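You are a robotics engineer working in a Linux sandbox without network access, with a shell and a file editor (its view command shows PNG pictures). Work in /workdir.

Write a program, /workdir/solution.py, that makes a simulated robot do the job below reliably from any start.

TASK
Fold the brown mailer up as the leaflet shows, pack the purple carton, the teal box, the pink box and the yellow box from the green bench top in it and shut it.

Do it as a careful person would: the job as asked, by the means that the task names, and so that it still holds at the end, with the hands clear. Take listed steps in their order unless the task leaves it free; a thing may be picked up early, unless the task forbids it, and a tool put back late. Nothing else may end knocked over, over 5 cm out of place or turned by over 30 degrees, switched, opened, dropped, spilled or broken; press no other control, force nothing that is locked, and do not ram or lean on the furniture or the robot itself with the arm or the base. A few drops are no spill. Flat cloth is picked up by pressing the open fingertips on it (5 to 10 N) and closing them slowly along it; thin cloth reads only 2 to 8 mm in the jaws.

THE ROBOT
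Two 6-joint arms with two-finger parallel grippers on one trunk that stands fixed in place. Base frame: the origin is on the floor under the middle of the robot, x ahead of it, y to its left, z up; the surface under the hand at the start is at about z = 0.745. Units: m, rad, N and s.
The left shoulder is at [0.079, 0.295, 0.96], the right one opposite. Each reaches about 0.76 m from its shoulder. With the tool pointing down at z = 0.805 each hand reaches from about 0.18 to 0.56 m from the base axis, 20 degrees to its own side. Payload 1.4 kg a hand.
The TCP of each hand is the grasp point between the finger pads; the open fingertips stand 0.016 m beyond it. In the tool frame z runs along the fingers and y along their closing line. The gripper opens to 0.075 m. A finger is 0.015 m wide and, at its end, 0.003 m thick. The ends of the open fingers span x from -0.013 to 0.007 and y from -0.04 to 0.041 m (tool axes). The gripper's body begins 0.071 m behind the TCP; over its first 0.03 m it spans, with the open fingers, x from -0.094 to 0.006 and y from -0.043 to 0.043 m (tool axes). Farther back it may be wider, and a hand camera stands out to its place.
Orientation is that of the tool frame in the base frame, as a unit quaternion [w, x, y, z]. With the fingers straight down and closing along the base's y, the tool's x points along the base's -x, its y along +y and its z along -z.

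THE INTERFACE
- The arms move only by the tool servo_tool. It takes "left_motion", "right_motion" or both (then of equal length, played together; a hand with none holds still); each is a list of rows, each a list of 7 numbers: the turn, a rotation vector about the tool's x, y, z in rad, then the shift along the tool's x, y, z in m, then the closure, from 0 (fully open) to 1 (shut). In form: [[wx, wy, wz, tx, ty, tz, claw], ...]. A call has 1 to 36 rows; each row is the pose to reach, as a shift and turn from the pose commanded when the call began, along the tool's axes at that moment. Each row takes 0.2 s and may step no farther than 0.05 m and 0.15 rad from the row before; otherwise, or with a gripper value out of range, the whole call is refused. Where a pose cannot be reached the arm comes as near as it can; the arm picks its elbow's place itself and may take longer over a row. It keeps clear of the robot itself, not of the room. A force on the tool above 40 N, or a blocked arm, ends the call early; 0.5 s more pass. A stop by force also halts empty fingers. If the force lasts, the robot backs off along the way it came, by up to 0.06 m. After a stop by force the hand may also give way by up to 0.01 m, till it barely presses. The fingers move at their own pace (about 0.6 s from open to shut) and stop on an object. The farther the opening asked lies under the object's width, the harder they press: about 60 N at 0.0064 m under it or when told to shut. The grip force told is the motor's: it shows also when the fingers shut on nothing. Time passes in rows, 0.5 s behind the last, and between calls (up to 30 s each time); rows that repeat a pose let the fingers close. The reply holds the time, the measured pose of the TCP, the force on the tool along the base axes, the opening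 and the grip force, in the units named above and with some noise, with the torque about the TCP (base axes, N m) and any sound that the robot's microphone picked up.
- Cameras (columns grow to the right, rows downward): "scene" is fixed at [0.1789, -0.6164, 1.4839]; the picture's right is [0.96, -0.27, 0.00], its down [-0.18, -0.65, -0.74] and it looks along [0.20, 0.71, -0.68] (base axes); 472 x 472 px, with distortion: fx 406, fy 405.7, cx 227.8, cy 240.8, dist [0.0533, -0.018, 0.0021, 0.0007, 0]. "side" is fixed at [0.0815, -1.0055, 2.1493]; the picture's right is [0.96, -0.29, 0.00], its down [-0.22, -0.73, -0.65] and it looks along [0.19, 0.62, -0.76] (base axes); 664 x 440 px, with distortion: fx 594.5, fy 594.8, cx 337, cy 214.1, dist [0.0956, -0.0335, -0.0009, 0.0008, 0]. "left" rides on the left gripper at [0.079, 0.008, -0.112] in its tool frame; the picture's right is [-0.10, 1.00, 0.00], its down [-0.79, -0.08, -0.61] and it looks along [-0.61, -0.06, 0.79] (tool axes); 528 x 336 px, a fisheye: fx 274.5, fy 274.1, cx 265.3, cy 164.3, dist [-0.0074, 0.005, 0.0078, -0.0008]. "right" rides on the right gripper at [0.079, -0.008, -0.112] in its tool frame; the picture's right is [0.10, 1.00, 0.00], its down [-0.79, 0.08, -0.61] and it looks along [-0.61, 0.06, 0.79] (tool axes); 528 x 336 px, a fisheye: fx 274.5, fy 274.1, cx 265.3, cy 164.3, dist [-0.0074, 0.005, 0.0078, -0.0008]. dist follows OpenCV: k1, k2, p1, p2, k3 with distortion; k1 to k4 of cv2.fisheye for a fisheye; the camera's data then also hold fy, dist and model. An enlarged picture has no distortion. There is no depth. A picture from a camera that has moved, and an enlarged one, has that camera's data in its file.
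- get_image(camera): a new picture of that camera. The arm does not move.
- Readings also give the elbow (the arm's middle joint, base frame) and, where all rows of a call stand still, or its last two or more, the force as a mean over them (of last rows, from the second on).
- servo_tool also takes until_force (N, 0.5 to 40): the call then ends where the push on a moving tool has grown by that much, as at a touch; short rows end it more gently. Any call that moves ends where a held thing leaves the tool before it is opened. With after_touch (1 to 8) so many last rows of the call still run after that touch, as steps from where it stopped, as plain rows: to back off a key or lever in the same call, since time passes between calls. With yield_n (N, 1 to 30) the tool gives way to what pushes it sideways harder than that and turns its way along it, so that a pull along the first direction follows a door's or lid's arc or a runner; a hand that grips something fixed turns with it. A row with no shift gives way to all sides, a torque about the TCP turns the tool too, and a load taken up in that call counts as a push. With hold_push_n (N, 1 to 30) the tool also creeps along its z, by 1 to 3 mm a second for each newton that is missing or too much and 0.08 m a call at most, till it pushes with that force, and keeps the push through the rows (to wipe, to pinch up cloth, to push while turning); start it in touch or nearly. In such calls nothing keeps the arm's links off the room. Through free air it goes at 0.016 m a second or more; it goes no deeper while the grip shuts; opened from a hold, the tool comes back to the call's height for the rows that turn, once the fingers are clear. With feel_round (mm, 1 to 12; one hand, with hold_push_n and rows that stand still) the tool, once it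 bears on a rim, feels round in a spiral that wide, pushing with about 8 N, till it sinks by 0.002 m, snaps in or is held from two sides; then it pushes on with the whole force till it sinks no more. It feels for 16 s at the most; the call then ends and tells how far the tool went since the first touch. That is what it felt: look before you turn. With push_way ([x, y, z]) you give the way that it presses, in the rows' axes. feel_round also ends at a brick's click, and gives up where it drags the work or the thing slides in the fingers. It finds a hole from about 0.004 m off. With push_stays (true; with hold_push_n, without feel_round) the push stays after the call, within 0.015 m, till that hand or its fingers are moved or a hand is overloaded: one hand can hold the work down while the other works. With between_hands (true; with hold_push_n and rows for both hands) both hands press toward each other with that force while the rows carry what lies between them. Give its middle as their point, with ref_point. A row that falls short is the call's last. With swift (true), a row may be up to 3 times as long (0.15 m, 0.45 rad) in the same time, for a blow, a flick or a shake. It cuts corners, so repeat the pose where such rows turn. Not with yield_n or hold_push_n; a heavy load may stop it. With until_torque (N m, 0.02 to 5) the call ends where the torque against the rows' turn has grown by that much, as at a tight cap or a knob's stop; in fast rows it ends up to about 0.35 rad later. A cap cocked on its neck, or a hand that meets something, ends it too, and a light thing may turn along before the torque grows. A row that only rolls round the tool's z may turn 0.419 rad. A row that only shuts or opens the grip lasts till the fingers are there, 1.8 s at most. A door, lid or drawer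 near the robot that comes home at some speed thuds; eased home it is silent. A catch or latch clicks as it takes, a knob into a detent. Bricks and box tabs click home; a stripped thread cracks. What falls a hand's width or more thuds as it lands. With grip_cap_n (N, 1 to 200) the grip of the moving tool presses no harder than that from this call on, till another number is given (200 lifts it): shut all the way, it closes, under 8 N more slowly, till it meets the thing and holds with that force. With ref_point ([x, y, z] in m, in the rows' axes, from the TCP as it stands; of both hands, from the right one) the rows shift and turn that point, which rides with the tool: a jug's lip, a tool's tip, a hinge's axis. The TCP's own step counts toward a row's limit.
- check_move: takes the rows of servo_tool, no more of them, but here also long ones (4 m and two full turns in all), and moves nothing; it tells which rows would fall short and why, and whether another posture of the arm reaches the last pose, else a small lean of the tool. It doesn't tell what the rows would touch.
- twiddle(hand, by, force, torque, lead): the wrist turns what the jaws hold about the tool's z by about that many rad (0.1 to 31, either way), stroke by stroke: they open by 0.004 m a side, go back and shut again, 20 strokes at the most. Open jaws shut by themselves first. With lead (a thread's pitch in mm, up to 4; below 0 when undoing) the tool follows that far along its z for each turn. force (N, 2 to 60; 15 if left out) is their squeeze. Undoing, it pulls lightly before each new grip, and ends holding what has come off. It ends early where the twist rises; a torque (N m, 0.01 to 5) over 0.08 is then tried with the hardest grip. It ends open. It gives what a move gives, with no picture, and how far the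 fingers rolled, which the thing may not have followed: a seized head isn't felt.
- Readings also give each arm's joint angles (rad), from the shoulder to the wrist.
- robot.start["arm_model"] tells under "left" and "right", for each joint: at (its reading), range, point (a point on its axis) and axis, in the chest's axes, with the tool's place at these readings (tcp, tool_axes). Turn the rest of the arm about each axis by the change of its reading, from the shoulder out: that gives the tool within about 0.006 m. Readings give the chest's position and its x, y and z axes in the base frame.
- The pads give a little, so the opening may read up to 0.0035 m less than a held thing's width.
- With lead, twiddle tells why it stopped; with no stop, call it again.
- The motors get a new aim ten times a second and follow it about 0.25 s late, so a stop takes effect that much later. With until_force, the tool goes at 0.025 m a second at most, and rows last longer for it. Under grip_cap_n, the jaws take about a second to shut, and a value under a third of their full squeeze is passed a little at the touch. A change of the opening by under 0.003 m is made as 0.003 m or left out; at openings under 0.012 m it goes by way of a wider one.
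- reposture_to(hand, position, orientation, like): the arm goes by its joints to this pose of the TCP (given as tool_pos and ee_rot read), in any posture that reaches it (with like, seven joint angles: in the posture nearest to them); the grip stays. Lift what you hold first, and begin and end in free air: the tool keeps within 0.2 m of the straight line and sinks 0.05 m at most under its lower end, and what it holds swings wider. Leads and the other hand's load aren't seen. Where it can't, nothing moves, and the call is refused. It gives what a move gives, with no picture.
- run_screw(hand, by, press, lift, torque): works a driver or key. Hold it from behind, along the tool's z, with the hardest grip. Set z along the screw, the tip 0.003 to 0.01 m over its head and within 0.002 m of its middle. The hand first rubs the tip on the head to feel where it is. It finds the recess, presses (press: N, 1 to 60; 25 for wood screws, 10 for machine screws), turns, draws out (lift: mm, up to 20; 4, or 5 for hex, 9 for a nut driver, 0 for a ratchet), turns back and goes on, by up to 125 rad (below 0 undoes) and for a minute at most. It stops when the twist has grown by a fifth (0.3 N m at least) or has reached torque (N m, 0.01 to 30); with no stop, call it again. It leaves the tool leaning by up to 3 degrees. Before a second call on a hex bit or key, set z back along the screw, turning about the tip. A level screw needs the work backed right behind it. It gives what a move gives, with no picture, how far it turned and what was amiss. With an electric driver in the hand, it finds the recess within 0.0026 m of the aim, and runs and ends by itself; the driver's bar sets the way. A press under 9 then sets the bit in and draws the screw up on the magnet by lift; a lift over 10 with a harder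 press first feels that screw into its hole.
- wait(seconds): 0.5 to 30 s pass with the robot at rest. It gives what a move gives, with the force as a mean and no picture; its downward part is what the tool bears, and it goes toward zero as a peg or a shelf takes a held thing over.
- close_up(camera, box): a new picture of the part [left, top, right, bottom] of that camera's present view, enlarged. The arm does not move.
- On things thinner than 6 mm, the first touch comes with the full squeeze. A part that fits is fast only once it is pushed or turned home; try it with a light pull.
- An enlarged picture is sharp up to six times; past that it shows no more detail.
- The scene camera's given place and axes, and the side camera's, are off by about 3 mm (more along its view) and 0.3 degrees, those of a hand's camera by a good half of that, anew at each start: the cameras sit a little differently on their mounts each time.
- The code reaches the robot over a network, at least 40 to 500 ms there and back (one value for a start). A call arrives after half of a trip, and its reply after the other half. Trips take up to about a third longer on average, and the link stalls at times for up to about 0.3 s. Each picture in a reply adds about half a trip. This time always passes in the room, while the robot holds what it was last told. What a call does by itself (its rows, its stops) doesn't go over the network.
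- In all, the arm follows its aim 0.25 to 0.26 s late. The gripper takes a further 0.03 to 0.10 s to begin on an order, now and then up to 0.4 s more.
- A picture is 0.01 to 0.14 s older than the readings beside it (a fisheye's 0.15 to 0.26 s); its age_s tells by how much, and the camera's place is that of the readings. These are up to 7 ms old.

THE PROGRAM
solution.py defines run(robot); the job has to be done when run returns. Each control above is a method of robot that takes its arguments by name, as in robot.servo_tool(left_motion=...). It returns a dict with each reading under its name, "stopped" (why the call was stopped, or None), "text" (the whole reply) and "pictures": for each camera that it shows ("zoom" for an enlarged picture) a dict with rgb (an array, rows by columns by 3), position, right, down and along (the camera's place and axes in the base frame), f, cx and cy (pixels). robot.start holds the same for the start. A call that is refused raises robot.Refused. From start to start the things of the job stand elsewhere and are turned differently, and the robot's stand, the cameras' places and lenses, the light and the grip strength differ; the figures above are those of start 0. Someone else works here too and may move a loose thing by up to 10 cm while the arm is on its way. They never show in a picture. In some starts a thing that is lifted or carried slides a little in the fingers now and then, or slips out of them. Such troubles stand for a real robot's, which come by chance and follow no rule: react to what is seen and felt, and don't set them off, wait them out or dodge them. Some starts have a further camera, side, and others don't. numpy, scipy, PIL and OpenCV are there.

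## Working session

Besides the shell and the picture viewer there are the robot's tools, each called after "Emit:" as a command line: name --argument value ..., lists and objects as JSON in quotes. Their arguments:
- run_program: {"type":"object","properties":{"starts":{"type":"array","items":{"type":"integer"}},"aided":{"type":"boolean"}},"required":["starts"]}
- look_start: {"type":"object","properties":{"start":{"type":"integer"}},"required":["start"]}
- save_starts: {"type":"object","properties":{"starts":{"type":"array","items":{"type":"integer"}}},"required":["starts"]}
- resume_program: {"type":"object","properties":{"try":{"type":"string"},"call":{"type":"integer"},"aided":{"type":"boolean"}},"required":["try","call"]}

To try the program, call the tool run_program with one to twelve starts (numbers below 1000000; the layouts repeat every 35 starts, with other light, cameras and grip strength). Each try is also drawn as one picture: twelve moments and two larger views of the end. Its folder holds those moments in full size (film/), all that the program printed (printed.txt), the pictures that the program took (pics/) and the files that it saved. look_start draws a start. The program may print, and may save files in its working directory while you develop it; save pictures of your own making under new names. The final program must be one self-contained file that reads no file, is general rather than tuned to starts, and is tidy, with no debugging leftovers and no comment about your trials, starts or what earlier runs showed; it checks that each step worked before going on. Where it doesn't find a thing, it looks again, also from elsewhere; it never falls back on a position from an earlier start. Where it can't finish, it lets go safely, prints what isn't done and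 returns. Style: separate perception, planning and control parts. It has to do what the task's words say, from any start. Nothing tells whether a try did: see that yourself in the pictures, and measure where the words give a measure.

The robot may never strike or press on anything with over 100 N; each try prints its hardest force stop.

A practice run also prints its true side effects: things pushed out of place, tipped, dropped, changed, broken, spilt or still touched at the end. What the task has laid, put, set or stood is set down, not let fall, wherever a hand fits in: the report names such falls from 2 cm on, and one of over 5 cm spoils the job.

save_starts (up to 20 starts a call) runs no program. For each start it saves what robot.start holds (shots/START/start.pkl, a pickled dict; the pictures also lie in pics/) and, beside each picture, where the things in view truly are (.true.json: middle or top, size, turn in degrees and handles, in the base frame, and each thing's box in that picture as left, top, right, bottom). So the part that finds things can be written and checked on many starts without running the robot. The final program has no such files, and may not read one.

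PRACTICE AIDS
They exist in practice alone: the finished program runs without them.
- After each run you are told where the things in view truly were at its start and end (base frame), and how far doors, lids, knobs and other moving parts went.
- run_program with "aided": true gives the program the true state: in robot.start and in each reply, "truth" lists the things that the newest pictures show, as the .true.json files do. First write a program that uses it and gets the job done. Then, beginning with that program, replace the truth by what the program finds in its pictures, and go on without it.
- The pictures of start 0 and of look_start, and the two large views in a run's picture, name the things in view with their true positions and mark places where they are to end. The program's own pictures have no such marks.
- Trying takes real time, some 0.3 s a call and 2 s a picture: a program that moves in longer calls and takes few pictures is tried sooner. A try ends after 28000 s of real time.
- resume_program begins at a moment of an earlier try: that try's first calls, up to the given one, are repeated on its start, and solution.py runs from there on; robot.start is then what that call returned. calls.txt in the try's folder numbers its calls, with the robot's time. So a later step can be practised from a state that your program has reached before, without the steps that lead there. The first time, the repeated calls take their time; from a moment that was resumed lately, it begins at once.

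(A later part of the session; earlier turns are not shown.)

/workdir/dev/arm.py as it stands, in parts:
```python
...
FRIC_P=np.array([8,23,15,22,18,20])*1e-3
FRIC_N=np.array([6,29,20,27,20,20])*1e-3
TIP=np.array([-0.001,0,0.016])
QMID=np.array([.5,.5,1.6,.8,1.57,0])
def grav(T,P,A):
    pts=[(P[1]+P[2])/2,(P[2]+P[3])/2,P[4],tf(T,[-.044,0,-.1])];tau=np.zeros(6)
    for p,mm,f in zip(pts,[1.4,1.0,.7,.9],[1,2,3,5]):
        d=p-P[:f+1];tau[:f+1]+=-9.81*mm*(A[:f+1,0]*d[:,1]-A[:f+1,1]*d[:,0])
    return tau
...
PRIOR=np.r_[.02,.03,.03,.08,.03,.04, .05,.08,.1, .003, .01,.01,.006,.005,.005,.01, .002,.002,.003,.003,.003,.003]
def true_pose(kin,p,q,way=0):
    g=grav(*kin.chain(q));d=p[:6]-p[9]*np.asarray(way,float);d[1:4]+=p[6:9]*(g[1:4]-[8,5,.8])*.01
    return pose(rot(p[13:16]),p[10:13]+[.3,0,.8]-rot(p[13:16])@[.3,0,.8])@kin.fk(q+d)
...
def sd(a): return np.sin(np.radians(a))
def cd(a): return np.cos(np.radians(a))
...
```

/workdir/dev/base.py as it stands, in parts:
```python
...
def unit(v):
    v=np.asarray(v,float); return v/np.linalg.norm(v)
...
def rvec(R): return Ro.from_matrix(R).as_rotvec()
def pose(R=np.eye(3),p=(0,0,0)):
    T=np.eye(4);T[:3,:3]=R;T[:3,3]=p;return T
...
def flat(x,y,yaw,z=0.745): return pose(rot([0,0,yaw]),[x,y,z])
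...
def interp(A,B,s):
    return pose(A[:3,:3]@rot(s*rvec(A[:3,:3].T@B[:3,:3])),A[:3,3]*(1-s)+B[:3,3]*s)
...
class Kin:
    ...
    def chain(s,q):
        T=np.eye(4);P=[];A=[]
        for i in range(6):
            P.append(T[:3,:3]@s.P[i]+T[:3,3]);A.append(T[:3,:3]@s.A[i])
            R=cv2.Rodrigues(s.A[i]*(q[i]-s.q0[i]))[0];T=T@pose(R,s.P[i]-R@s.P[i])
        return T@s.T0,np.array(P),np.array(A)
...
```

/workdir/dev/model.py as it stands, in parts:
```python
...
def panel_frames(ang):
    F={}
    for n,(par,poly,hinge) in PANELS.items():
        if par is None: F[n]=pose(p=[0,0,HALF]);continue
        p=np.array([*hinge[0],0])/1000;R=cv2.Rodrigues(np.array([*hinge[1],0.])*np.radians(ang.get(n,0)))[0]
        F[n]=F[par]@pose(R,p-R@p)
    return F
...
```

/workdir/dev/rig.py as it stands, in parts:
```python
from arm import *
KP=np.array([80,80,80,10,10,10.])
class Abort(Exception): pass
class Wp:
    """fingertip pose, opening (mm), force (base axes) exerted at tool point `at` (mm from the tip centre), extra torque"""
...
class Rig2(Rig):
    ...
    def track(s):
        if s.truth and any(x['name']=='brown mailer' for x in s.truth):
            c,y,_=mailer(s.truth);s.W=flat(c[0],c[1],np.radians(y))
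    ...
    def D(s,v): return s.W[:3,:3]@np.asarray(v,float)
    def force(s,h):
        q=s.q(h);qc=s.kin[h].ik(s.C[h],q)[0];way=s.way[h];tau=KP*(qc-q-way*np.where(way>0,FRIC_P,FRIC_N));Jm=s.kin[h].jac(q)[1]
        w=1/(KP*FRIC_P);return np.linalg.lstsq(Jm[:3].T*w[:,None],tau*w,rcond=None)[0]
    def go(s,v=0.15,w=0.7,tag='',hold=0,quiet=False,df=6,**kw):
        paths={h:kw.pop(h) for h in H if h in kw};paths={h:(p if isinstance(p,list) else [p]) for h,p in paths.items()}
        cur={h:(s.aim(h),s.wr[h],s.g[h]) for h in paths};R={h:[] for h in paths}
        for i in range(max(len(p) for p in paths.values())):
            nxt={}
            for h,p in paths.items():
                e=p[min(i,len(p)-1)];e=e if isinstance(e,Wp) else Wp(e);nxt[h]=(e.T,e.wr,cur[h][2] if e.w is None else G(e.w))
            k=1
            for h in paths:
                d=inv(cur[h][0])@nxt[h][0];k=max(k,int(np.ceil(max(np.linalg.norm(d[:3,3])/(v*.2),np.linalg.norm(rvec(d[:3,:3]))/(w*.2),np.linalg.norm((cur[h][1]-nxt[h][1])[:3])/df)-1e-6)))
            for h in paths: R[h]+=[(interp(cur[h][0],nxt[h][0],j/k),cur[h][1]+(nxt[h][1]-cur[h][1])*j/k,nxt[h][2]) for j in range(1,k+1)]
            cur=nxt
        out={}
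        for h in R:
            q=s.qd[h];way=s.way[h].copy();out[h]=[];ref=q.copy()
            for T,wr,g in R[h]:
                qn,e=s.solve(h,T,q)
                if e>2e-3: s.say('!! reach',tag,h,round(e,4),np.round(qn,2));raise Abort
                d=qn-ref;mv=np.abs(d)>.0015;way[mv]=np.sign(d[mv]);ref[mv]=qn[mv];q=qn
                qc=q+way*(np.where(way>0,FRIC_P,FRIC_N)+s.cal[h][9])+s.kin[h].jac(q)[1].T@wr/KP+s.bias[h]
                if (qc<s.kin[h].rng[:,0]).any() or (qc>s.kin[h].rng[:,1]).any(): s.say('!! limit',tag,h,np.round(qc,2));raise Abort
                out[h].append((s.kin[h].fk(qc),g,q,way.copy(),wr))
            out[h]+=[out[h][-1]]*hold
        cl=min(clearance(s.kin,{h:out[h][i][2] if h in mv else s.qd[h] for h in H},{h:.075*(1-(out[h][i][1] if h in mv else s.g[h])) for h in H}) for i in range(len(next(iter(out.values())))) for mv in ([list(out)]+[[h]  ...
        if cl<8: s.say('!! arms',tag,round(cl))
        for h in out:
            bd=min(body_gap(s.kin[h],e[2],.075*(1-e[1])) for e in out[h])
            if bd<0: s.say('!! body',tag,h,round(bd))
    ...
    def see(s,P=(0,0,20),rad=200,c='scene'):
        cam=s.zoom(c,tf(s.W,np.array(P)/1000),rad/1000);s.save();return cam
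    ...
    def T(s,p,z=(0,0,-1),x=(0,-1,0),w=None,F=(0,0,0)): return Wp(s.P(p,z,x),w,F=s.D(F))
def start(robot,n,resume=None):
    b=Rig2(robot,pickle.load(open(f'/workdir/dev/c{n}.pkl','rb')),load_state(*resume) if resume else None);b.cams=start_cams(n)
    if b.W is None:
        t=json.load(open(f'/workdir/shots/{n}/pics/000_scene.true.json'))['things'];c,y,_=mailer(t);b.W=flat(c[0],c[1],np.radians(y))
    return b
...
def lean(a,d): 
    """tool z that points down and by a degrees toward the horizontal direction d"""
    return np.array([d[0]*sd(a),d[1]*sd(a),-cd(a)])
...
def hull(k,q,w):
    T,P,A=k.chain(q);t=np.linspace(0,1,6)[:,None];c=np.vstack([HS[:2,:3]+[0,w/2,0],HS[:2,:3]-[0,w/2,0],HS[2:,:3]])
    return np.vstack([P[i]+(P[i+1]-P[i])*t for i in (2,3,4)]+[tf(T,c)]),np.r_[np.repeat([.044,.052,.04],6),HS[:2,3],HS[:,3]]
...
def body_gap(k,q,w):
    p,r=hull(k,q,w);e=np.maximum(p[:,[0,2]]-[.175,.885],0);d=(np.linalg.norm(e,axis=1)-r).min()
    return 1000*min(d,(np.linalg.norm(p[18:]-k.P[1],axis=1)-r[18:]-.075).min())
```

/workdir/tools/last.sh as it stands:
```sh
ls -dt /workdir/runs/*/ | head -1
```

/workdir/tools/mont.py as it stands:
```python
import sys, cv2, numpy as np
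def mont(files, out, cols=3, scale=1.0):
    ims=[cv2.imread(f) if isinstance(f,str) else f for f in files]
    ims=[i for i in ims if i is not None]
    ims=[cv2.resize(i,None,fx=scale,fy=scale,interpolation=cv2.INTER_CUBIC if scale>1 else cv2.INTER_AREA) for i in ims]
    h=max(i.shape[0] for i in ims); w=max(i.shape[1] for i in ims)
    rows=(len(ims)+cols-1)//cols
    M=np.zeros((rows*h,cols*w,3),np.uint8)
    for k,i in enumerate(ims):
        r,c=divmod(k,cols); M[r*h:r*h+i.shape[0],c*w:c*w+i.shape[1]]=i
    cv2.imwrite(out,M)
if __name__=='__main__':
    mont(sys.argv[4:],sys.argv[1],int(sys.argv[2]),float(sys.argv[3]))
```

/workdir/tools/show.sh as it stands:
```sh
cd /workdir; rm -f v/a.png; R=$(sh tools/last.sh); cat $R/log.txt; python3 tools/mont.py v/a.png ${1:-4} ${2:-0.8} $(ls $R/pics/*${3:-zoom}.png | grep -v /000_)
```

```bash
cd /workdir; cat > tools/flex.py <<'E'
import sys; sys.path.insert(0,'/workdir/dev')
from rig import *
model=pickle.load(open('shots/0/start.pkl','rb'))['arm_model'];k=Kin(model['right']);c=pickle.load(open('dev/c24.pkl','rb'))['right']
d=pickle.load(open('runs/028_start24/flex.pkl','rb'))
B=pose(rot(c[13:16]),c[10:13]+[.3,0,.8]-rot(c[13:16])@[.3,0,.8])
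for i,(tag,q,way,wr,qc,Tt,n,res) in enumerate(d):
    ql=k.ik(inv(B)@Tt@pose(p=-TIP),q,100)[0];dq=ql-q
    if tag==0: d0=dq;q0=q;e0=qc-q;print()
    print(tag,'flex',np.round((dq-d0)*1000,1),'cmd-q',np.round((qc-q)*1000),'tau',np.round(k.jac(q)[1].T@wr,2),'way',way.astype(int),'dq',np.round((q-q0)*1000))
E
python3 tools/flex.py
```

```text
0 flex [0. 0. 0. 0. 0. 0.] cmd-q [  5.  28.   8. -15.  14. -14.] tau [0. 0. 0. 0. 0. 0.] way [ 1  1  1 -1  1 -1] dq [0. 0. 0. 0. 0. 0.]
1 flex [-0.1 -2.7  4.4 -5.2  1.7  3.1] cmd-q [  3.  36.  15. -32.  14. -14.] tau [0. 0. 0. 0. 0. 0.] way [ 1  1  1 -1  1 -1] dq [  2.  16.   0. -14.   0.   0.]
6 flex [  1.5   2.  -10.8   8.   10.3   1.5] cmd-q [  5.   3. -12.  28. -14.  -6.] tau [ 0.    2.38  1.38  0.19 -0.38  0.05] way [ 1 -1 -1  1  1 -1] dq [  0.  13.   2.  13. -11.  -2.]
14 flex [-0.6 -1.4 -5.4  2.9 14.7 -2.4] cmd-q [  5.  41.  11.  54. -53.  -1.] tau [ 0.    5.53  3.19  0.42 -0.87  0.1 ] way [ 1 -1 -1  1  1 -1] dq [  0.  16.   2.  16. -23.   0.]
26 flex [ -6.1  -7.2 -12.1  14.   25.2  -7. ] cmd-q [   0.   94.   44.  102. -117.    7.] tau [ 0.   10.24  5.86  0.75 -1.56  0.19] way [ 1 -1 -1  1  1 -1] dq [  5.  23.   4.  11. -35.   2.]

0 flex [0. 0. 0. 0. 0. 0.] cmd-q [ -8.  29.   3. -18. -14. -13.] tau [0. 0. 0. 0. 0. 0.] way [-1  1  1 -1 -1 -1] dq [0. 0. 0. 0. 0. 0.]
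1 flex [ -0.3   4.4 -10.3   9.2   0.7  -1.4] cmd-q [ -8.  38.  10. -32. -14. -12.] tau [0. 0. 0. 0. 0. 0.] way [-1  1  1 -1 -1 -1] dq [  0.   8.   2. -11.   0.  -1.]
6 flex [ 0.7 -1.8  9.6 -8.1 -5.3  3.3] cmd-q [ -6.  10. -10.  -4. -15. -10.] tau [ 0.    2.52  1.12 -0.32 -0.07 -0.07] way [-1 -1 -1  1 -1 -1] dq [ -2.   3.  -9. -11.  -8. -10.]
14 flex [-0.6 -4.5  6.  -1.7 -4.   0.4] cmd-q [ -6.  43.  11. -37. -20. -16.] tau [ 0.    5.91  2.64 -0.72 -0.15 -0.15] way [-1 -1 -1  1 -1 -1] dq [ -2.  12. -12. -25. -14. -14.]
26 flex [ -1.6 -11.2   1.5  10.5  -1.4   1.9] cmd-q [ -6.  96.  38. -97. -34. -30.] tau [ 0.   10.99  4.89 -1.34 -0.27 -0.28] way [-1 -1 -1  1 -1 -1] dq [ -2.  21. -12. -35. -17. -15.]

0 flex [0. 0. 0. 0. 0. 0.] cmd-q [ -5.  26.  18. -23.  14.  18.] tau [0. 0. 0. 0. 0. 0.] way [-1  1  1 -1  1  1] dq [0. 0. 0. 0. 0. 0.]
1 flex [-0.2 -2.2  3.9 -3.5  0.7  0.8] cmd-q [ -5.  30.  19. -28.  13.  14.] tau [0. 0. 0. 0. 0. 0.] way [-1  1  1 -1  1  1] dq [  0.  15.   5. -21.   1.   4.]
6 flex [-0.8  3.8 -0.5 -8.3 -5.   2. ] cmd-q [-5.  5. -8. 37. 48.  4.] tau [ 0.    2.78  1.47  0.11  0.4  -0.1 ] way [-1 -1 -1  1  1  1] dq [  0.  10.   7. -12.   7.   4.]
14 flex [ 2.9  0.  -4.7 -6.6 -2.2  6.1] cmd-q [-5. 45. 21. 43. 91. -9.] tau [ 0.    6.47  3.4   0.22  0.91 -0.21] way [-1 -1 -1  1  1  1] dq [ 0. 17.  3. -4. 19.  4.]
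26 flex [ -0.2 -10.9   0.8 -11.9  -3.    6.9] cmd-q [-10. 103.  64.  56. 164. -28.] tau [ 0.   11.98  6.24  0.34  1.66 -0.38] way [-1 -1 -1  1  1  1] dq [ 5. 28. -4.  3. 28.  4.]

0 flex [0. 0. 0. 0. 0. 0.] cmd-q [ -4.  27.  17. -19.  11.  13.] tau [0. 0. 0. 0. 0. 0.] way [ 1  1  1 -1  1  1] dq [0. 0. 0. 0. 0. 0.]
1 flex [-0.8 -1.7 -0.   0.3 -0.2  0.2] cmd-q [ -4.  36.  20. -36.  11.  13.] tau [0. 0. 0. 0. 0. 0.] way [ 1  1  1 -1  1  1] dq [  0.  12.   5. -12.   0.   0.]
6 flex [ 0.3  3.2  0.3 -7.5  3.   0.8] cmd-q [-4. 10. -1. 61.  4. 11.] tau [ 0.    2.82  1.7   0.41 -0.1  -0.02] way [ 1 -1 -1  1  1  1] dq [ 0.  8.  3. -4. -2.  1.]
14 flex [-3.6  2.  -9.6 -4.6  7.6 -3. ] cmd-q [ -6.  51.  27. 104.  -1.   4.] tau [ 0.    6.53  3.9   0.9  -0.21 -0.03] way [ 1 -1 -1  1  1  1] dq [ 2. 14.  3.  7. -9.  5.]
26 flex [ -5.4  -5.  -12.   -3.5  20.1  -3.4] cmd-q [ -8. 113.  67. 185.  -7.  -2.] tau [ 0.   12.08  7.16  1.62 -0.34 -0.07] way [ 1 -1 -1  1  1  1] dq [  4.  22.   5.   7. -21.   8.]
```

```bash
cd /workdir; ls runs/*/caldata.pkl; cat > tools/flex2.py <<'E'
import sys,glob; sys.path.insert(0,'/workdir/dev')
from rig import *
model=pickle.load(open('shots/0/start.pkl','rb'))['arm_model'];k=Kin(model['right']);c=pickle.load(open('dev/c24.pkl','rb'))['right']
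d=pickle.load(open('runs/028_start24/flex.pkl','rb'));cd_=pickle.load(open(glob.glob('runs/*start24/caldata.pkl')[-1],'rb'))['right']
Mt=pose(rot(c[19:22]),c[16:19])
D=[(-1,q,way,np.zeros(6),Tt) for q,way,Tt in cd_]
for i,(tag,q,way,wr,qc,Tt,n,res) in enumerate(d):
    if tag==1: continue
    D.append((i//5,q,np.sign(np.round((qc-q-k.jac(q)[1].T@wr/KP)/.02)),wr,Tt@pose(p=-TIP)@Mt))
pre=[(grav(*k.chain(q)),k.jac(q)[1].T@wr) for s,q,way,wr,Tt in D]
def model_(x,i,mode):
    s,q,way,wr,Tt=D[i];g,t=pre[i];tau=t-g*SG
    dq=x[:6]-x[6:12]*1e-3*(tau+SG*np.array([0,8,5,.8,0,0]))-x[12:18]*1e-3*np.tanh(tau/np.array([.3,.3,.3,.05,.05,.03]))*mode[0]-x[18]*1e-3*way*mode[1]
    T=pose(rot(x[22:25]),x[19:22]+[.3,0,.8]-rot(x[22:25])@[.3,0,.8])@k.fk(q+dq)@pose(rot(x[28:31]),x[25:28])
    if s>0: T[:2,3]+=x[31+2*(s-1):33+2*(s-1)]
    return np.r_[(T-Tt)[:3,3]*1000,rvec(T[:3,:3]@Tt[:3,:3].T)*200]
PR=np.r_[PRIOR[:6],2,2,2,15,15,15,[6]*6,4,PRIOR[10:],[.003]*6]
print(np.array([p[0] for p in pre])[:3])
for SG in (1,):
  for mode in ((0,0),(0,1),(1,0),(1,1)):
    r=least_squares(lambda x:np.r_[np.ravel([model_(x,i,mode) for i in range(len(D))])/.5,x/PR],np.zeros(37));x=r.x
    print(SG,mode,round(r.cost),'c',np.round(x[6:12],2),'b',np.round(x[12:19],1),np.round(np.std([model_(x,i,mode) for i in range(len(D))],0),2))
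E
python3 tools/flex2.py
```

```text
runs/011_start24/caldata.pkl
[[ 0.     10.482   5.4463  0.2607 -0.0029 -0.    ]
 [ 0.     10.3768  5.75    0.9846  0.2054  0.0003]
 [ 0.      8.2536  4.9253  0.4317  0.3267  0.0003]]
1 (0, 0) 251 c [-0.    1.05 -0.15  7.66 10.21 -8.53] b [ 0.  0.  0. -0.  0.  0.  0.] [1.1  0.87 0.98 0.93 0.82 0.66]
1 (0, 1) 206 c [ 0.    1.44 -0.16  7.41 10.92 -2.01] b [ 0.  0.  0.  0. -0.  0.  2.] [1.02 0.92 0.62 0.91 0.78 0.52]
1 (1, 0) 212 c [ 0.    0.97 -0.5  12.8   5.93  6.63] b [ 0.   0.2  2.2 -4.8  3.9 -3.5 -0. ] [1.09 0.85 0.87 0.78 0.7  0.56]
1 (1, 1) 174 c [ 0.    1.43  0.06 11.13  6.42  8.23] b [ 0.  -0.3 -0.2 -3.3  4.1 -2.3  2. ] [0.98 0.83 0.61 0.81 0.64 0.46]
```

```bash
cd /workdir; cat > tools/flex3.py <<'E'
exec(open('tools/flex2.py').read().split("def model_")[0])
def model_(x,i,mode):
    s,q,way,wr,Tt=D[i];g,t=pre[i];tau=t-g
    c=np.repeat(x[6:8],3)*1e-3
    dq=x[:6]-c*(t-(g-np.array([0,8,5,.8,0,0]))*x[8])-np.repeat(x[9:11],3)*1e-3*np.tanh(tau/np.array([.3,.3,.3,.05,.05,.03]))*mode[0]-np.repeat(x[11:13],3)*1e-3*way*mode[1]
    T=pose(rot(x[22:25]),x[19:22]+[.3,0,.8]-rot(x[22:25])@[.3,0,.8])@k.fk(q+dq)@pose(rot(x[28:31]),x[25:28])
    T[:3,3]-=wr[:3]*x[13]*1e-4*mode[2]
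    if s>0: T[:2,3]+=x[31+2*(s-1):33+2*(s-1)]
    return np.r_[(T-Tt)[:3,3]*1000,rvec(T[:3,:3]@Tt[:3,:3].T)*200]
PR=np.r_[PRIOR[:6],3,15,2,[6]*10,PRIOR[10:],[.003]*6]
x0=np.zeros(37);x0[8]=1
for mode in ((0,0,0),(0,1,0),(1,0,0),(1,1,0),(0,1,1),(1,1,1)):
    r=least_squares(lambda x:np.r_[np.ravel([model_(x,i,mode) for i in range(len(D))])/.5,(x-x0)/PR],x0);x=r.x
    print(mode,round(r.cost),'c',np.round(x[6:9],2),'b',np.round(x[9:14],1),np.round(np.std([model_(x,i,mode) for i in range(len(D))],0),2))
print(np.round([model_(x,i,mode) for i in range(len(D))],1))
E
python3 tools/flex3.py
```

```text
(0, 0, 0) 267 c [0.65 7.25 1.46] b [ 0. -0. -0.  0.  0.] [0.98 1.08 1.08 1.   0.71 0.67]
(0, 1, 0) 231 c [0.85 7.54 1.14] b [-0.  -0.   1.7  2.  -0. ] [0.84 1.19 0.84 1.   0.64 0.5 ]
(1, 0, 0) 267 c [0.64 7.79 1.43] b [ 0.  -0.5 -0.  -0.  -0. ] [1.   1.07 1.06 1.01 0.71 0.65]
(1, 1, 0) 223 c [1.14 7.5  1.04] b [-1.6  0.5  2.1  2.2 -0. ] [0.86 1.11 0.86 0.96 0.66 0.51]
(0, 1, 1) 192 c [0.48 8.39 1.31] b [ 0.  -0.   1.8  2.9  1.5] [0.98 1.   0.55 0.8  0.72 0.49]
(1, 1, 1) 189 c [0.64 7.73 1.28] b [-0.8  0.8  2.   3.1  1.5] [0.97 0.96 0.59 0.79 0.7  0.52]
[[ 0.3 -0.1  0.   0.2  0.2  0. ]
 [ 1.  -0.8 -0.5 -0.6 -0.2  0.1]
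 [-0.5  0.2  0.4 -0.5  0.  -0.3]
 [-0.1 -0.1 -0.4 -0.5 -0.3  1. ]
 [ 0.6 -0.6  0.8  0.2 -1.   1.1]
 [-0.5  0.4 -1.  -0.1  0.3  0.2]
 [-0.6 -0.2  0.5 -0.6  0.1  0. ]
 [ 0.1  0.3  0.5 -0.9 -0.1  0.2]
 [ 0.9 -0.7  0.8 -1.  -0.6  0.3]
 [-0.5 -1.7 -1.1 -0.1  0.2  0.5]
 [ 0.5  0.6  0.7  0.7 -0.5  0.3]
 [-1.4  2.8 -0.6  2.  -0.3  0.6]
 [-0.3  0.  -0.9  0.2  0.2 -1.3]
 [ 0.7 -0.4  0.1 -0.1  0.3 -0.3]
 [ 0.1 -0.   0.4 -0.3  0.3 -0.7]
 [-0.5  0.4 -0.4 -0.   0.5 -0.5]
 [ 1.3  0.5 -0.3  0.  -0.2 -0.3]
 [ 0.2 -0.2  0.2 -0.8  0.2 -0.1]
 [-0.  -1.   0.6  0.3  0.8 -0.1]
 [-1.5  0.7  0.7  0.8  2.3  0.5]
 [ 1.8 -1.1 -0.3 -0.9 -1.2 -0.2]
 [ 1.5 -1.2  0.4 -0.6 -1.  -0.1]
 [-0.8  0.   0.2  0.3 -0.7 -0.6]
 [-2.5  2.2 -0.5  2.   0.7  0.3]]
```

```bash
cd /workdir; ls dev/*.pkl; python3 - <<'E'
import pickle
for f in ('cal13.pkl','cal13b.pkl'):
    d=pickle.load(open('/workdir/dev/'+f,'rb'));print(f,type(d),len(d), (list(d.keys()),len(d['left']),len(d['left'][0])) if isinstance(d,dict) else len(d[0]))
E
cat tools/cal4.py | head -30; cat tools/stiff.py | head -30
```

```text
dev/c13.pkl
dev/c24.pkl
dev/cal13.pkl
dev/cal13b.pkl
import sys; sys.path.insert(0,'/workdir/dev')
from arm import *
W,log=pickle.load(open('dev/cal13b.pkl','rb'))
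model=pickle.load(open('/workdir/shots/0/start.pkl','rb'))['arm_model'];kin={h:Kin(model[h]) for h in H}
cal={}
for h in H:
    data=[]
    for e in log:
        if e['h']==h and 'true' in e:
            q=np.array(e['r'][h+'_joint angles'])[J];qc,_=kin[h].ik(e['C'],q);data.append((q,np.clip((qc-q)/FRIC_P*2,-1,1),e['true']))
    cal[h],o=calibrate(kin[h],data);print(np.round(cal[h]*1000,1),o.std(0))
pickle.dump(cal,open('dev/c13.pkl','wb'))
import sys,glob; sys.path.insert(0,'/workdir/dev')
from arm import *
m=pickle.load(open('shots/0/start.pkl','rb'))['arm_model'];K={h:Kin(m[h]) for h in H}
for f in glob.glob('runs/017*/raw.pkl'):
    last=None
    for h,q,qc,w in pickle.load(open(f,'rb')):
        if h=='left' or (last is not None and np.allclose(last,w)): continue
        last=w;_,Jm=K[h].jac(q);print(np.round((q-qc)*1000),np.round(Jm.T@w,2),np.round(Jm[2],2),w)Traceback (most recent call last):
  File "<stdin>", line 3, in <module>
ModuleNotFoundError: No module named 'base'
```

```bash
cd /workdir; python3 - <<'E'
s=open('/workdir/dev/rig.py').read()
s=s.replace("KP=np.array([80,80,80,10,10,10.])","KP=np.array([80,80,80,10,10,10.]);FLEX=np.array([1,1,1,7.5,7.5,7.5])*1e-3")
s=s.replace("jac(q)[1].T@wr/KP+s.bias[h]","jac(q)[1].T@wr*(1/KP+FLEX)+s.bias[h]")
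s=s.replace("    def force(s,h):","""    def ql(s,h):
        q=s.q(h);qc=s.kin[h].ik(s.C[h],q)[0];return q-FLEX*KP*(qc-q)
    def true(s,h,q=None): return true_pose(s.kin[h],s.cal[h],s.ql(h),0)
    def force(s,h):""")
s=s.replace("out[h]=[];ref=q.copy()\n            for T,wr,g","out[h]=[];ref=s.ql(h) if fix else q.copy()\n            for T,wr,g")
s=s.replace("df=6,**kw","df=6,fix=False,**kw").replace("mv=np.abs(d)>.0015;way[mv]=np.sign(d[mv]);ref[mv]=qn[mv];q=qn\n                qc=q+way*(np.where(way>0,FRIC_P,FRIC_N)+s.cal[h][9])","mv=np.abs(d)>.002;way[mv]=np.sign(d[mv]);ref[mv]=qn[mv];q=qn\n                qc=q+way*np.where(way>0,FRIC_P,FRIC_N)*(1+FLEX*KP)")
open('/workdir/dev/rig.py','w').write(s)
E
cat > solution.py <<'E'
import sys; sys.path.insert(0,'/workdir/dev')
from rig import *
RESUME=('026_start24',1)
@guarded
def run(robot):
    b=start(robot,24,RESUME)
    def F(a,N,d,w=75,z=0,grip=None,No=0):
        p=b.F([60,-59+d,2.8+z],lean(-a,(0,1)),(1,0,0),w,(0,1,0),F=(0,0,-N),grip=w if grip is None else grip)
        p.wr+=Wp(p.T,F=(0,0,-No),at=(0,-np.sign(p.T[:3,1]@b.D((0,1,0)))*w/2,0)).wr;return p
    W=lambda: b.last['right_grip_width']*1000
    b.go(right=F(-2.3,0,4,z=40))
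    def plant(a,d,N):
        b.go(right=[F(a,0,d,z=14),F(a,0,d,z=6)],v=.05,hold=1,tag='hover')
        b.go(right=F(a,0,d,z=5),fix=True,hold=1,tag='fix')
        b.go(right=[F(a,0,d,z=-3),F(a,2,d,z=-3),F(a,5,d,z=-3,No=1),F(a,10,d,z=-3,No=2),F(a,N,d,z=-3,No=3)],v=.02,hold=1,tag='plant')
    plant(-2.3,4,20)
    b.go(right=F(-2.3,20,4,72,z=-3,grip=66,No=3),hold=3,grip_cap_n=10,tag='pinch');w=W();b.see((60,-100,10),70)
    b.go(right=[F(a,22,4,w,z=-3,grip=w-4,No=-1.5) for a in (6,14,22,28)],w=.4,tag='turn')
    b.go(right=F(28,22,4,w,z=-3,grip=w-4,No=-1.5),hold=35,tag='stay')
    b.go(right=[F(a,22,4,w,z=-3,grip=w-4) for a in (22,16,12)],w=.1,tag='unturn')
    b.go(right=[F(12,20,4,w+1,grip=75),F(12,2,4,75)],w=.4,tag='open');b.track()
E
python3 tools/dry.py 24
```

```text
#11 open r(68 -104 -1) e(8 -12 -11) r(-2 -1 -0) F(-0.7 0.3 5.6) R(0 0 0) w75.0 
```

Emit:
resume_program --try "026_start24" --call 1 --aided true

```text
start 24: the program ran to its end; ended at 34 s after 10 calls; force stops 0; side effects: post box is still touched; picture: runs/029_start24/film.png
truly, at the start (base frame, m): brown mailer middle [0.458, -0.006, 0.746], turned -87.0 degrees; purple carton middle [0.341, -0.218, 0.759], turned -82.0 degrees; brown mailer inside top [0.462, -0.006, 0.748], turned -87.0 degrees; teal box middle [0.63, -0.205, 0.753], turned -29.0 degrees; pink box middle [0.526, 0.39, 0.753], turned -1.0 degrees; yellow box middle [0.625, 0.235, 0.753], turned 108.0 degrees; brown mailer right front ear middle [0.373, -0.132, 0.746], turned to -0.0 degrees (shut 90.0, open 0.0); brown mailer front wall middle [0.366, -0.011, 0.746], turned to 0.0 degrees (shut 90.0, open 0.0); brown mailer right outer wall middle [0.465, -0.139, 0.746], turned to -0.0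 degrees (shut 90.0, open 0.0); brown mailer right wall top middle [0.467, -0.176, 0.746], turned to 0.0 degrees (shut 90.0, open 0.0); brown mailer left front ear middle [0.36, 0.11, 0.746], turned to -0.0 degrees (shut 90.0, open 0.0); brown mailer right inner wall middle [0.469, -0.213, 0.746], turned to 0.0 degrees (shut 90.0, open 0.0); brown mailer left outer wall middle [0.451, 0.126, 0.746], turned to -0.0 degrees (shut 90.0, open 0.0); brown mailer right back ear middle [0.556, -0.123, 0.746], turned to 0.0 degrees (shut 90.0, open 0.0); brown mailer back wall middle [0.551, -0.001, 0.746], turned to -0.0 degrees (shut 90.0, open 0.0); brown mailer left inner wall middle [0.447, 0.2, 0.746], turned to 0.0 degrees (shut 90.0, open 0.0)
truly, at the end (base frame, m): brown mailer middle [0.457, -0.007, 0.747], turned -87.0 degrees; purple carton middle [0.341, -0.218, 0.759], turned -82.0 degrees; brown mailer inside top [0.461, -0.006, 0.748], turned -87.0 degrees; teal box middle [0.63, -0.205, 0.753], turned -29.0 degrees; pink box middle [0.526, 0.39, 0.753], turned -1.0 degrees; yellow box middle [0.625, 0.235, 0.753], turned 108.0 degrees; brown mailer right front ear middle [0.373, -0.133, 0.755], turned to 0.0 degrees (shut 90.0, open 0.0); brown mailer front wall middle [0.366, -0.011, 0.755], turned to 15.3 degrees (shut 90.0, open 0.0); brown mailer right outer wall middle [0.464, -0.139, 0.747], turned to 0.1 degrees (shut 90.0, open 0.0); brown mailer right wall top middle [0.466, -0.176, 0.747], turned to 0.0 degrees (shut 90.0, open 0.0); brown mailer right inner wall middle [0.468, -0.213, 0.747], turned to -0.0 degrees (shut 90.0, open 0.0); brown mailer left front ear middle [0.36, 0.11, 0.755], turned to -0.0 degrees (shut 90.0, open 0.0); brown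 mailer left inner wall middle [0.446, 0.2, 0.747], turned to -0.0 degrees (shut 90.0, open 0.0); brown mailer left wall top middle [0.448, 0.163, 0.747], turned to -0.0 degrees (shut 90.0, open 0.0); brown mailer right back ear middle [0.555, -0.123, 0.747], turned to 0.0 degrees (shut 90.0, open 0.0); brown mailer back wall middle [0.55, -0.002, 0.747], turned to -0.0 degrees (shut 90.0, open 0.0)
truly, parts that move: brown mailer right front ear turns from 90 (shut) to 0 (open) degrees: -0 at the start, -0 to -0 on the way, 0 at the end; brown mailer front wall turns from 90 (shut) to 0 (open) degrees: 0 at the start, 0 to 31.6 on the way, 15.3 at the end; brown mailer right outer wall turns from 90 (shut) to 0 (open) degrees: -0 at the start, -0 to 0.1 on the way, 0.1 at the end; brown mailer right wall top turns from 90 (shut) to 0 (open) degrees: 0 at the start, 0 to 0 on the way, 0 at the end; brown mailer left front ear turns from 90 (shut) to 0 (open) degrees: -0 at the start, -0 to -0 on the way, -0 at the end; brown mailer right inner wall turns from 90 (shut) to 0 (open) degrees: 0 at the start, 0 to 0 on the way, -0 at the end; brown mailer left outer wall turns from 90 (shut) to 0 (open) degrees: -0 at the start, -0 to -0 on the way, -0 at the end; brown mailer right back ear turns from 90 (shut) to 0 (open) degrees: 0 at the start, 0 to 0 on the way, 0 at the end
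```

```bash
cd /workdir; sh tools/show.sh 3 0.8
```

```text
#2  r(60 -95 40) e(0 -2 -2) r(0 -0 -0) F(0.2 0.0 0.5) R(0 1 3) w75.0 | [0.458, -0.006, 0.746] -87.0 0 
#3 hover r(59 -92 7) e(-1 1 0) r(0 0 1) F(0.3 -0.1 -0.2) R(0 1 3) w75.0 
#4 fix r(60 -94 7) e(0 -2 1) r(-1 0 0) F(-0.0 0.2 0.4) R(4 -6 1) w75.0 
#5 plant r(57 -97 -7) e(-3 -4 -5) r(-1 1 -0) F(0.9 -3.0 -22.3) R(-1 -3 27) w75.0 
#6 pinch r(55 -94 -3) e(-5 -3 -1) r(-1 1 -0) F(0.9 -1.9 -26.2) R(-0 -2 24) w70.4 | [0.457, -0.006, 0.747] -87.0 0 front=1.2
#8 turn r(56 -85 16) e(-4 1 -0) r(0 0 -0) F(0.7 -2.5 -21.6) R(2 -6 22) w68.2 | [0.457, -0.007, 0.746] -87.0 0 front=31.4
#9 stay r(55 -85 16) e(-5 1 -0) r(0 0 -0) F(0.8 -2.5 -21.8) R(2 -4 21) w68.2 | [0.457, -0.007, 0.746] -87.0 0 front=31.6
#10 unturn r(55 -93 7) e(-5 -4 -0) r(-1 1 -0) F(0.8 -2.5 -21.8) R(-2 5 19) w68.6 | [0.457, -0.007, 0.747] -87.0 0 front=15.3
#11 open r(58 -94 10) e(-2 -3 -0) r(-1 0 -0) F(0.4 0.2 -2.3) R(-3 4 1) w74.8 
```

```bash
cd /workdir; cat > solution.py <<'E'
import sys; sys.path.insert(0,'/workdir/dev')
from rig import *
RESUME=('029_start24',11)
@guarded
def run(robot):
    b=start(robot,24,RESUME)
    zl=lean(20,(1,0));xl=(0,-1,0)
    Hh=lambda z,N: b.T([-70,20,2.8+z],zl,xl,0,F=(0,0,-N))
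    b.go(right=[b.T([60,-95,50],lean(0,(0,1)),(1,0,0),75),b.T([70,-138,50],lean(30,(0,1)),(1,0,0),0)]);b.go(left=[Hh(120,0),Hh(15,0)])
    b.go(left=[Hh(4,0),Hh(-3,0),Hh(-3,2),Hh(-3,5),Hh(-3,10),Hh(-3,16)],v=.02,hold=1,tag='hold')
    def Wt(t,f=0,a=30):
        z=lean(a,(0,1));u=np.array([0,-cd(t),sd(t)]);n=np.array([0,sd(t),cd(t)]);E=np.array([70,-59,1.4])+max(56,62-t/5)*u-4*n
        return b.T(E,z,(1,0,0),0,F=f*n)
    b.go(right=[b.T([70,-135,8],lean(30,(0,1)),(1,0,0),0),b.T([70,-121,8],lean(30,(0,1)),(1,0,0),0)],v=.04,hold=1,tag='under');b.see((70,-110,20),70)
    def bend(t0,t1,wait):
        b.go(right=[Wt(t,2*min(1,(t-t0)/20)) for t in np.linspace(t0,t1,int((t1-t0)/8)+2)],v=.04,hold=1,tag=f'to {t1}')
        if wait: b.go(right=Wt(t1,2),hold=wait*5,tag='held')
        b.go(right=[Wt(t,2*max(0,1-(t1-t)/20)) for t in np.linspace(t1,max(t1-50,12),8)],v=.04,hold=1,tag='back')
        return max(t1-50,12)
    t=bend(12,50,0);t=bend(t,50,7);t=bend(t,90,0);t=bend(t,90,7);b.see((30,-60,30),130);t=bend(t,120,0);t=bend(t,120,7);b.see((30,-60,30),130)
    b.go(right=Wt(t),hold=35,tag='rest')
E
python3 tools/dry.py 24
```

```text
#34 rest r(70 -82 53) e(0 -0 -0) r(-0 0 -0) F(0.0 -0.0 0.0) R(0 0 0) w0.0 
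```

Emit:
resume_program --try "029_start24" --call 11 --aided true

```text
start 24: the program ran to its end; ended at 114 s after 23 calls; force stops 0; side effects: post box is still touched; picture: runs/030_start24/film.png
truly, at the start (base frame, m): brown mailer middle [0.458, -0.006, 0.746], turned -87.0 degrees; purple carton middle [0.341, -0.218, 0.759], turned -82.0 degrees; brown mailer inside top [0.462, -0.006, 0.748], turned -87.0 degrees; teal box middle [0.63, -0.205, 0.753], turned -29.0 degrees; pink box middle [0.526, 0.39, 0.753], turned -1.0 degrees; yellow box middle [0.625, 0.235, 0.753], turned 108.0 degrees; brown mailer right front ear middle [0.373, -0.132, 0.746], turned to -0.0 degrees (shut 90.0, open 0.0); brown mailer front wall middle [0.366, -0.011, 0.746], turned to 0.0 degrees (shut 90.0, open 0.0); brown mailer right outer wall middle [0.465, -0.139, 0.746], turned to -0.0 degrees (shut 90.0, open 0.0); brown mailer right wall top middle [0.467, -0.176, 0.746], turned to 0.0 degrees (shut 90.0, open 0.0); brown mailer left front ear middle [0.36, 0.11, 0.746], turned to -0.0 degrees (shut 90.0, open 0.0); brown mailer right inner wall middle [0.469, -0.213, 0.746], turned to 0.0 degrees (shut 90.0, open 0.0); brown mailer left outer wall middle [0.451, 0.126, 0.746], turned to -0.0 degrees (shut 90.0, open 0.0); brown mailer right back ear middle [0.556, -0.123, 0.746], turned to 0.0 degrees (shut 90.0, open 0.0); brown mailer back wall middle [0.551, -0.001, 0.746], turned to -0.0 degrees (shut 90.0, open 0.0); brown mailer left inner wall middle [0.447, 0.2, 0.746], turned to 0.0 degrees (shut 90.0, open 0.0)
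truly, at the end (base frame, m): brown mailer middle [0.468, -0.011, 0.746], turned -81.0 degrees; purple carton middle [0.341, -0.218, 0.759], turned -82.0 degrees; brown mailer inside top [0.472, -0.01, 0.748], turned -81.0 degrees; teal box middle [0.63, -0.205, 0.753], turned -29.0 degrees; pink box middle [0.526, 0.39, 0.753], turned -1.0 degrees; yellow box middle [0.625, 0.235, 0.753], turned 108.0 degrees; brown mailer left outer wall middle [0.447, 0.12, 0.747], turned to 0.1 degrees (shut 90.0, open 0.0); brown mailer front wall middle [0.38, -0.025, 0.761], turned to 25.9 degrees (shut 90.0, open 0.0); brown mailer right front ear middle [0.4, -0.145, 0.761], turned to 0.0 degrees (shut 90.0, open 0.0); brown mailer left back ear middle [0.539, 0.123, 0.747], turned to 0.0 degrees (shut 90.0, open 0.0); brown mailer left wall top middle [0.441, 0.157, 0.747], turned to -0.0 degrees (shut 90.0, open 0.0); brown mailer back wall middle [0.56, 0.004, 0.746], turned to 0.0 degrees (shut 90.0, open 0.0); brown mailer left front ear middle [0.362, 0.095, 0.761], turned to -0.0 degrees (shut 90.0, open 0.0); brown mailer left inner wall middle [0.435, 0.193, 0.747], turned to -0.0 degrees (shut 90.0, open 0.0); brown mailer right outer wall middle [0.489, -0.142, 0.747], turned to 0.0 degrees (shut 90.0, open 0.0); brown mailer right wall top middle [0.495, -0.179, 0.747], turned to -0.0 degrees (shut 90.0, open 0.0)
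truly, parts that move: brown mailer right front ear turns from 90 (shut) to 0 (open) degrees: -0 at the start, -0 to -0 on the way, 0 at the end; brown mailer front wall turns from 90 (shut) to 0 (open) degrees: 0 at the start, 0 to 62 on the way, 25.9 at the end; brown mailer right outer wall turns from 90 (shut) to 0 (open) degrees: -0 at the start, -0 to 0.1 on the way, 0 at the end; brown mailer right wall top turns from 90 (shut) to 0 (open) degrees: 0 at the start, 0 to 0 on the way, -0 at the end; brown mailer left front ear turns from 90 (shut) to 0 (open) degrees: -0 at the start, -0 to -0 on the way, -0 at the end; brown mailer right inner wall turns from 90 (shut) to 0 (open) degrees: 0 at the start, 0 to 0 on the way, -0 at the end; brown mailer left outer wall turns from 90 (shut) to 0 (open) degrees: -0 at the start, -0 to 0.1 on the way, 0.1 at the end; brown mailer right back ear turns from 90 (shut) to 0 (open) degrees: 0 at the start, 0 to 0 on the way, 0 at the end
```

```bash
cd /workdir; sh tools/show.sh 3 0.8
```

```text
#12  r(72 -143 48) e(2 -5 -2) r(-1 -0 1) F(-0.0 1.3 -0.3) R(-5 4 -2) w53.9 | [0.457, -0.007, 0.747] -87.0 0 front=15.3
#13  l(-68 16 20) e(2 -4 2) r(-1 0 0) F(-0.2 0.7 0.1) R(0 1 1) w0.0 
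#14 hold l(-63 20 3) e(7 -0 4) r(-0 -1 0) F(-1.1 0.1 -17.0) R(0 3 20) w0.0 | [0.457, -0.007, 0.746] -87.0 0 front=15.3
#15 under r(69 -124 5) e(-1 -3 -3) r(-1 0 0) F(0.4 -0.9 2.4) R(5 -5 3) w0.0 | [0.457, -0.007, 0.746] -87.0 0 front=13.3
#17 to 50 r(76 -107 35) e(6 -8 -7) r(-2 -1 0) F(-0.2 1.8 3.8) R(-1 -2 -7) w0.0 | [0.46, -0.008, 0.747] -85.0 0 front=39.4
#18 back r(71 -119 9) e(1 -1 -1) r(-0 -0 -0) F(-0.0 0.2 -0.1) R(1 1 3) w0.0 | [0.46, -0.008, 0.746] -85.0 0 front=17.0
#19 to 50 r(74 -107 35) e(4 -9 -7) r(-2 -1 1) F(-0.1 3.2 1.7) R(0 -4 -7) w0.0 | [0.46, -0.008, 0.746] -85.0 0 front=38.7
#20 held r(75 -105 37) e(5 -7 -5) r(-2 -1 0) F(-0.4 2.7 2.3) R(0 -2 -7) w0.0 | [0.461, -0.009, 0.746] -85.0 0 front=40.0
#21 back r(71 -118 10) e(1 -0 0) r(0 -0 -0) F(-0.1 0.2 -0.2) R(-1 1 4) w0.0 | [0.461, -0.009, 0.746] -85.0 0 front=20.5
#22 to 90 r(82 -75 52) e(12 -12 -6) r(-3 -2 0) F(-1.4 3.6 1.2) R(7 -9 1) w0.0 | [0.468, -0.011, 0.746] -81.0 0 front=62.0
#23 back r(71 -105 35) e(1 -0 0) r(-0 -0 -0) F(-0.2 0.1 -0.0) R(1 0 4) w0.0 | [0.468, -0.011, 0.746] -81.0 0 front=29.5
#24 to 90 r(66 -52 63) e(-4 11 6) r(2 1 0) F(0.1 -0.8 1.2) R(5 -5 1) w0.0 | [0.468, -0.011, 0.746] -81.0 0 front=29.6
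#25 held r(65 -51 63) e(-5 12 6) r(2 1 0) F(0.1 -0.8 1.2) R(4 -4 1) w0.0 
#26 back r(71 -104 33) e(1 1 -1) r(0 -0 -0) F(-0.1 -1.0 0.9) R(0 0 3) w0.0 | [0.468, -0.011, 0.746] -81.0 0 front=25.9
#28 to 120 r(67 -29 53) e(-3 5 1) r(1 1 0) F(0.4 -0.2 0.3) R(4 -5 2) w0.0 
#29 back r(70 -82 52) e(-0 0 -1) r(0 0 0) F(0.2 0.1 -0.6) R(-5 5 -3) w0.0 
#30 to 120 r(68 -29 53) e(-2 5 1) r(1 1 0) F(0.3 -0.3 0.3) R(4 -5 2) w0.0 
#31 held r(67 -28 54) e(-3 7 2) r(1 1 0) F(0.4 -0.6 0.4) R(3 -4 2) w0.0 
#32 back r(70 -81 54) e(-0 0 1) r(0 0 -0) F(-0.0 0.3 -0.5) R(-4 4 -2) w0.0 
#34 rest r(70 -82 54) e(0 -1 1) r(0 0 -0) F(0.0 0.7 -1.1) R(-4 3 -1) w0.0 
```

```bash
cd /workdir; cat > dev/shape.py <<'E'
from rig import *
def _grid(poly,step=3):
    poly=np.array(poly,np.float32);lo,hi=poly.min(0),poly.max(0)
    P=[(x,y) for x in np.arange(lo[0]+1,hi[0],step*2) for y in np.arange(lo[1]+1,hi[1],step*2) if cv2.pointPolygonTest(poly,(float(x),float(y)),False)>0]
    for a,b in zip(poly,np.roll(poly,-1,0)):
        k=int(np.linalg.norm(b-a)/step)+1;P+=[a+(b-a)*i/k for i in range(k)]
    return np.c_[np.array(P),np.zeros(len(P))]
GRID={n:_grid(v[1]) for n,v in PANELS.items()}
def hand_sdf(p,w):
    """p in the tip frame (mm); distances to fingers, body, camera"""
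    x,y,d=p[:,0],np.abs(p[:,1])-w/2,-p[:,2]
    t=np.interp(d,[0,28,70,87],[2.5,7,25,25]);fl=np.interp(d,[0,8,87],[6,8,88])
    fing=np.max([-d,d-87,x-7,(-x-fl)*.73,-y,(y-t)*.95],0)
    body=np.max([87-d,d-117,x-8,-x-95,np.abs(p[:,1])-50],0)
    mot=np.max([110-d,d-200,np.hypot(x+44,p[:,1])-36],0)
    stick=np.sqrt((x-np.clip(x,0,90))**2+p[:,1]**2+(d-128)**2)-np.interp(x,[55,75],[8,20])
    return fing,np.minimum(np.minimum(body,mot),stick)
CORN=np.array([[x,y,-d] for x in(8,-95) for y in(-50,50) for d in(87,117)]+[[90+a,c,-128+e] for a,c,e in 20*np.r_[np.eye(3),-np.eye(3)]])
def gaps(T,w,ang):
    """T tip pose in the mailer frame (m) -> {panel: (finger gap, body gap)}, lowest point of body"""
    F=panel_frames(ang);Ti=inv(T);out={}
    for n,P in GRID.items():
        f,b=hand_sdf(tf(Ti@F[n],P/1000)*1000,w);out[n]=(f.min()-1.4,b.min()-1.4)
    low=tf(T,np.vstack([CORN,[[-88,s*(w/2+25),-87] for s in(1,-1)]])/1000)[:,2].min()*1000
    return out,low
def grasp(panel,ang,p,d,side,tilt=0):
    """tip pose (mailer frame) on a panel: point p, pointing along d (blank axes), tool y along side*normal"""
    z=unit([*d,0]);y=np.array([0,0,side*1.]);return panel_frames(ang)[panel]@pose(np.c_[np.cross(y,z),y,z],[p[0]/1000,p[1]/1000,0])
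MODEL=pickle.load(open('/workdir/shots/0/start.pkl','rb'))['arm_model'];KIN={h:Kin(MODEL[h]) for h in H}
def reach(h,Ts,w=10,q=None):
    """joint margin, trunk gap, lowest link, joint path"""
    k=KIN[h];qs=[];m=9;bd=999;lo=999
    for i,T in enumerate(Ts):
        T=T@pose(p=-TIP)
        if q is None:
            best=None
            for s6 in(0,1.4,-1.4):
                qq,e=k.ik(T,QMID+[0,0,0,0,0,s6],50)
                if e<1e-3: best=qq;break
            if best is None: return -1,0,0,[]
            q=best
        q,e=k.ik(T,q,30)
        if e>1e-3: return -1+i/len(Ts)*.9,0,0,qs
        qs.append(q);m=min(m,(q-k.rng[:,0]-[0,0,.45,0,0,0]).min(),(k.rng[:,1]-q).min());bd=min(bd,body_gap(k,q,w/1000));p,r=hull(k,q,0);lo=min(lo,(p[:18,2]-r[:18]+.01).min()*1000-745)
    return m,bd,lo,qs
E
cat > /tmp/a.py <<'E'
import sys; sys.path.insert(0,'/workdir/dev')
from shape import *
W=flat(.457,-.007,np.radians(-87))
for h,sg in(('right',1),):
 for x in (-40,30,80):
  for beta in (0,20,35,50):
   for side in (1,-1):
    d=(-sg*sd(beta),cd(beta));th=range(40,151,10)
    Ts=[grasp('front',{'front':t},(sg*x,-112),d,side) for t in th]
    m,bd,lo,qs=reach(h,[W@T for T in Ts])
    low=[gaps(T,10,{'front':t})[1] for T,t in zip(Ts,th)]
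    if qs: print(h,x,beta,side,'to',th[len(qs)-1],round(m,2),round(bd),round(lo),'low',round(low[0]),round(low[len(qs)-1]),np.round(qs[0],2),np.round(qs[-1],2))
E
python3 /tmp/a.py
```

```text
right -40 0 -1 to 90 -0.55 0 0 low 53 141 [ 1.17  0.74  1.94 -0.02  2.33 -0.65] [ 0.84  1.06  0.88  1.2   1.57 -0.78]
right -40 20 -1 to 110 -0.4 0 0 low 48 108 [ 1.09  0.61  2.32 -0.62  2.04 -0.9 ] [ 0.64  1.36  0.33  1.54  1.09 -0.94]
right -40 35 1 to 50 -0.85 0 0 low 8 23 [ 0.72  0.76  2.57 -1.21  1.51  1.98] [ 0.68  0.63  2.51 -0.87  1.41  2.04]
right -40 35 -1 to 110 -0.4 0 0 low 40 86 [ 0.99  0.62  2.5  -0.98  1.74 -1.02] [ 0.57  1.03  1.03  1.03  0.88 -0.93]
right -40 50 1 to 60 -0.78 0 0 low -14 8 [ 0.58  0.92  2.5  -1.38  1.14  1.93] [ 0.52  0.73  2.38 -0.82  1.    2.05]
right -40 50 -1 to 130 -0.25 0 0 low 29 39 [ 0.84  0.71  2.59 -1.3   1.38 -1.09] [ 0.44  1.53  0.26  1.53  0.52 -0.95]
right 30 0 -1 to 100 -0.47 0 0 low 53 131 [ 1.08  0.59  2.26 -0.27  2.29 -0.76] [ 0.68  1.04  0.94  1.3   1.47 -0.95]
right 30 20 1 to 120 -0.32 0 0 low 29 65 [ 0.68  0.6   2.74 -1.11  1.72  1.96] [0.35 1.18 0.89 1.48 1.09 1.86]
right 30 20 -1 to 110 -0.4 0 0 low 48 108 [ 0.97  0.52  2.58 -0.82  1.94 -0.99] [ 0.52  1.06  0.94  1.3   1.1  -1.08]
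right 30 35 1 to 120 -0.32 0 0 low 8 37 [ 0.49  0.76  2.72 -1.33  1.32  1.86] [0.28 1.09 1.19 1.23 0.86 1.83]
right 30 35 -1 to 120 -0.32 0 0 low 40 79 [ 0.82  0.57  2.72 -1.16  1.59 -1.11] [ 0.41  1.21  0.76  1.43  0.82 -1.15]
right 30 50 1 to 130 -0.25 0 0 low -14 -3 [ 0.34  0.91  2.61 -1.4   0.94  1.8 ] [0.22 1.23 1.13 1.3  0.6  1.8 ]
right 30 50 -1 to 120 -0.32 0 0 low 29 46 [ 0.63  0.7   2.76 -1.43  1.19 -1.18] [ 0.33  1.06  1.12  1.13  0.6  -1.14]
right 80 0 -1 to 100 -0.47 0 0 low 53 131 [ 0.99  0.51  2.46 -0.45  2.24 -0.85] [ 0.59  0.9   1.2   1.19  1.48 -1.04]
right 80 20 1 to 120 -0.32 0 0 low 29 65 [ 0.49  0.6   2.85 -1.23  1.56  1.84] [0.24 1.13 1.   1.47 1.13 1.75]
right 80 20 -1 to 110 -0.4 0 0 low 48 108 [ 0.84  0.47  2.74 -0.97  1.84 -1.08] [ 0.43  0.97  1.11  1.26  1.12 -1.18]
right 80 35 1 to 120 -0.32 0 0 low 8 37 [ 0.29  0.75  2.78 -1.35  1.15  1.74] [0.17 1.08 1.21 1.3  0.91 1.7 ]
right 80 35 -1 to 120 -0.32 0 0 low 40 79 [ 0.65  0.56  2.85 -1.28  1.45 -1.2 ] [ 0.31  1.15  0.89  1.45  0.85 -1.27]
right 80 50 1 to 130 -0.25 0 0 low -14 -3 [ 0.15  0.88  2.64 -1.32  0.78  1.66] [0.11 1.25 1.1  1.43 0.66 1.64]
right 80 50 -1 to 120 -0.32 0 0 low 29 46 [ 0.44  0.7   2.85 -1.47  1.02 -1.28] [ 0.23  1.06  1.13  1.26  0.63 -1.31]
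```

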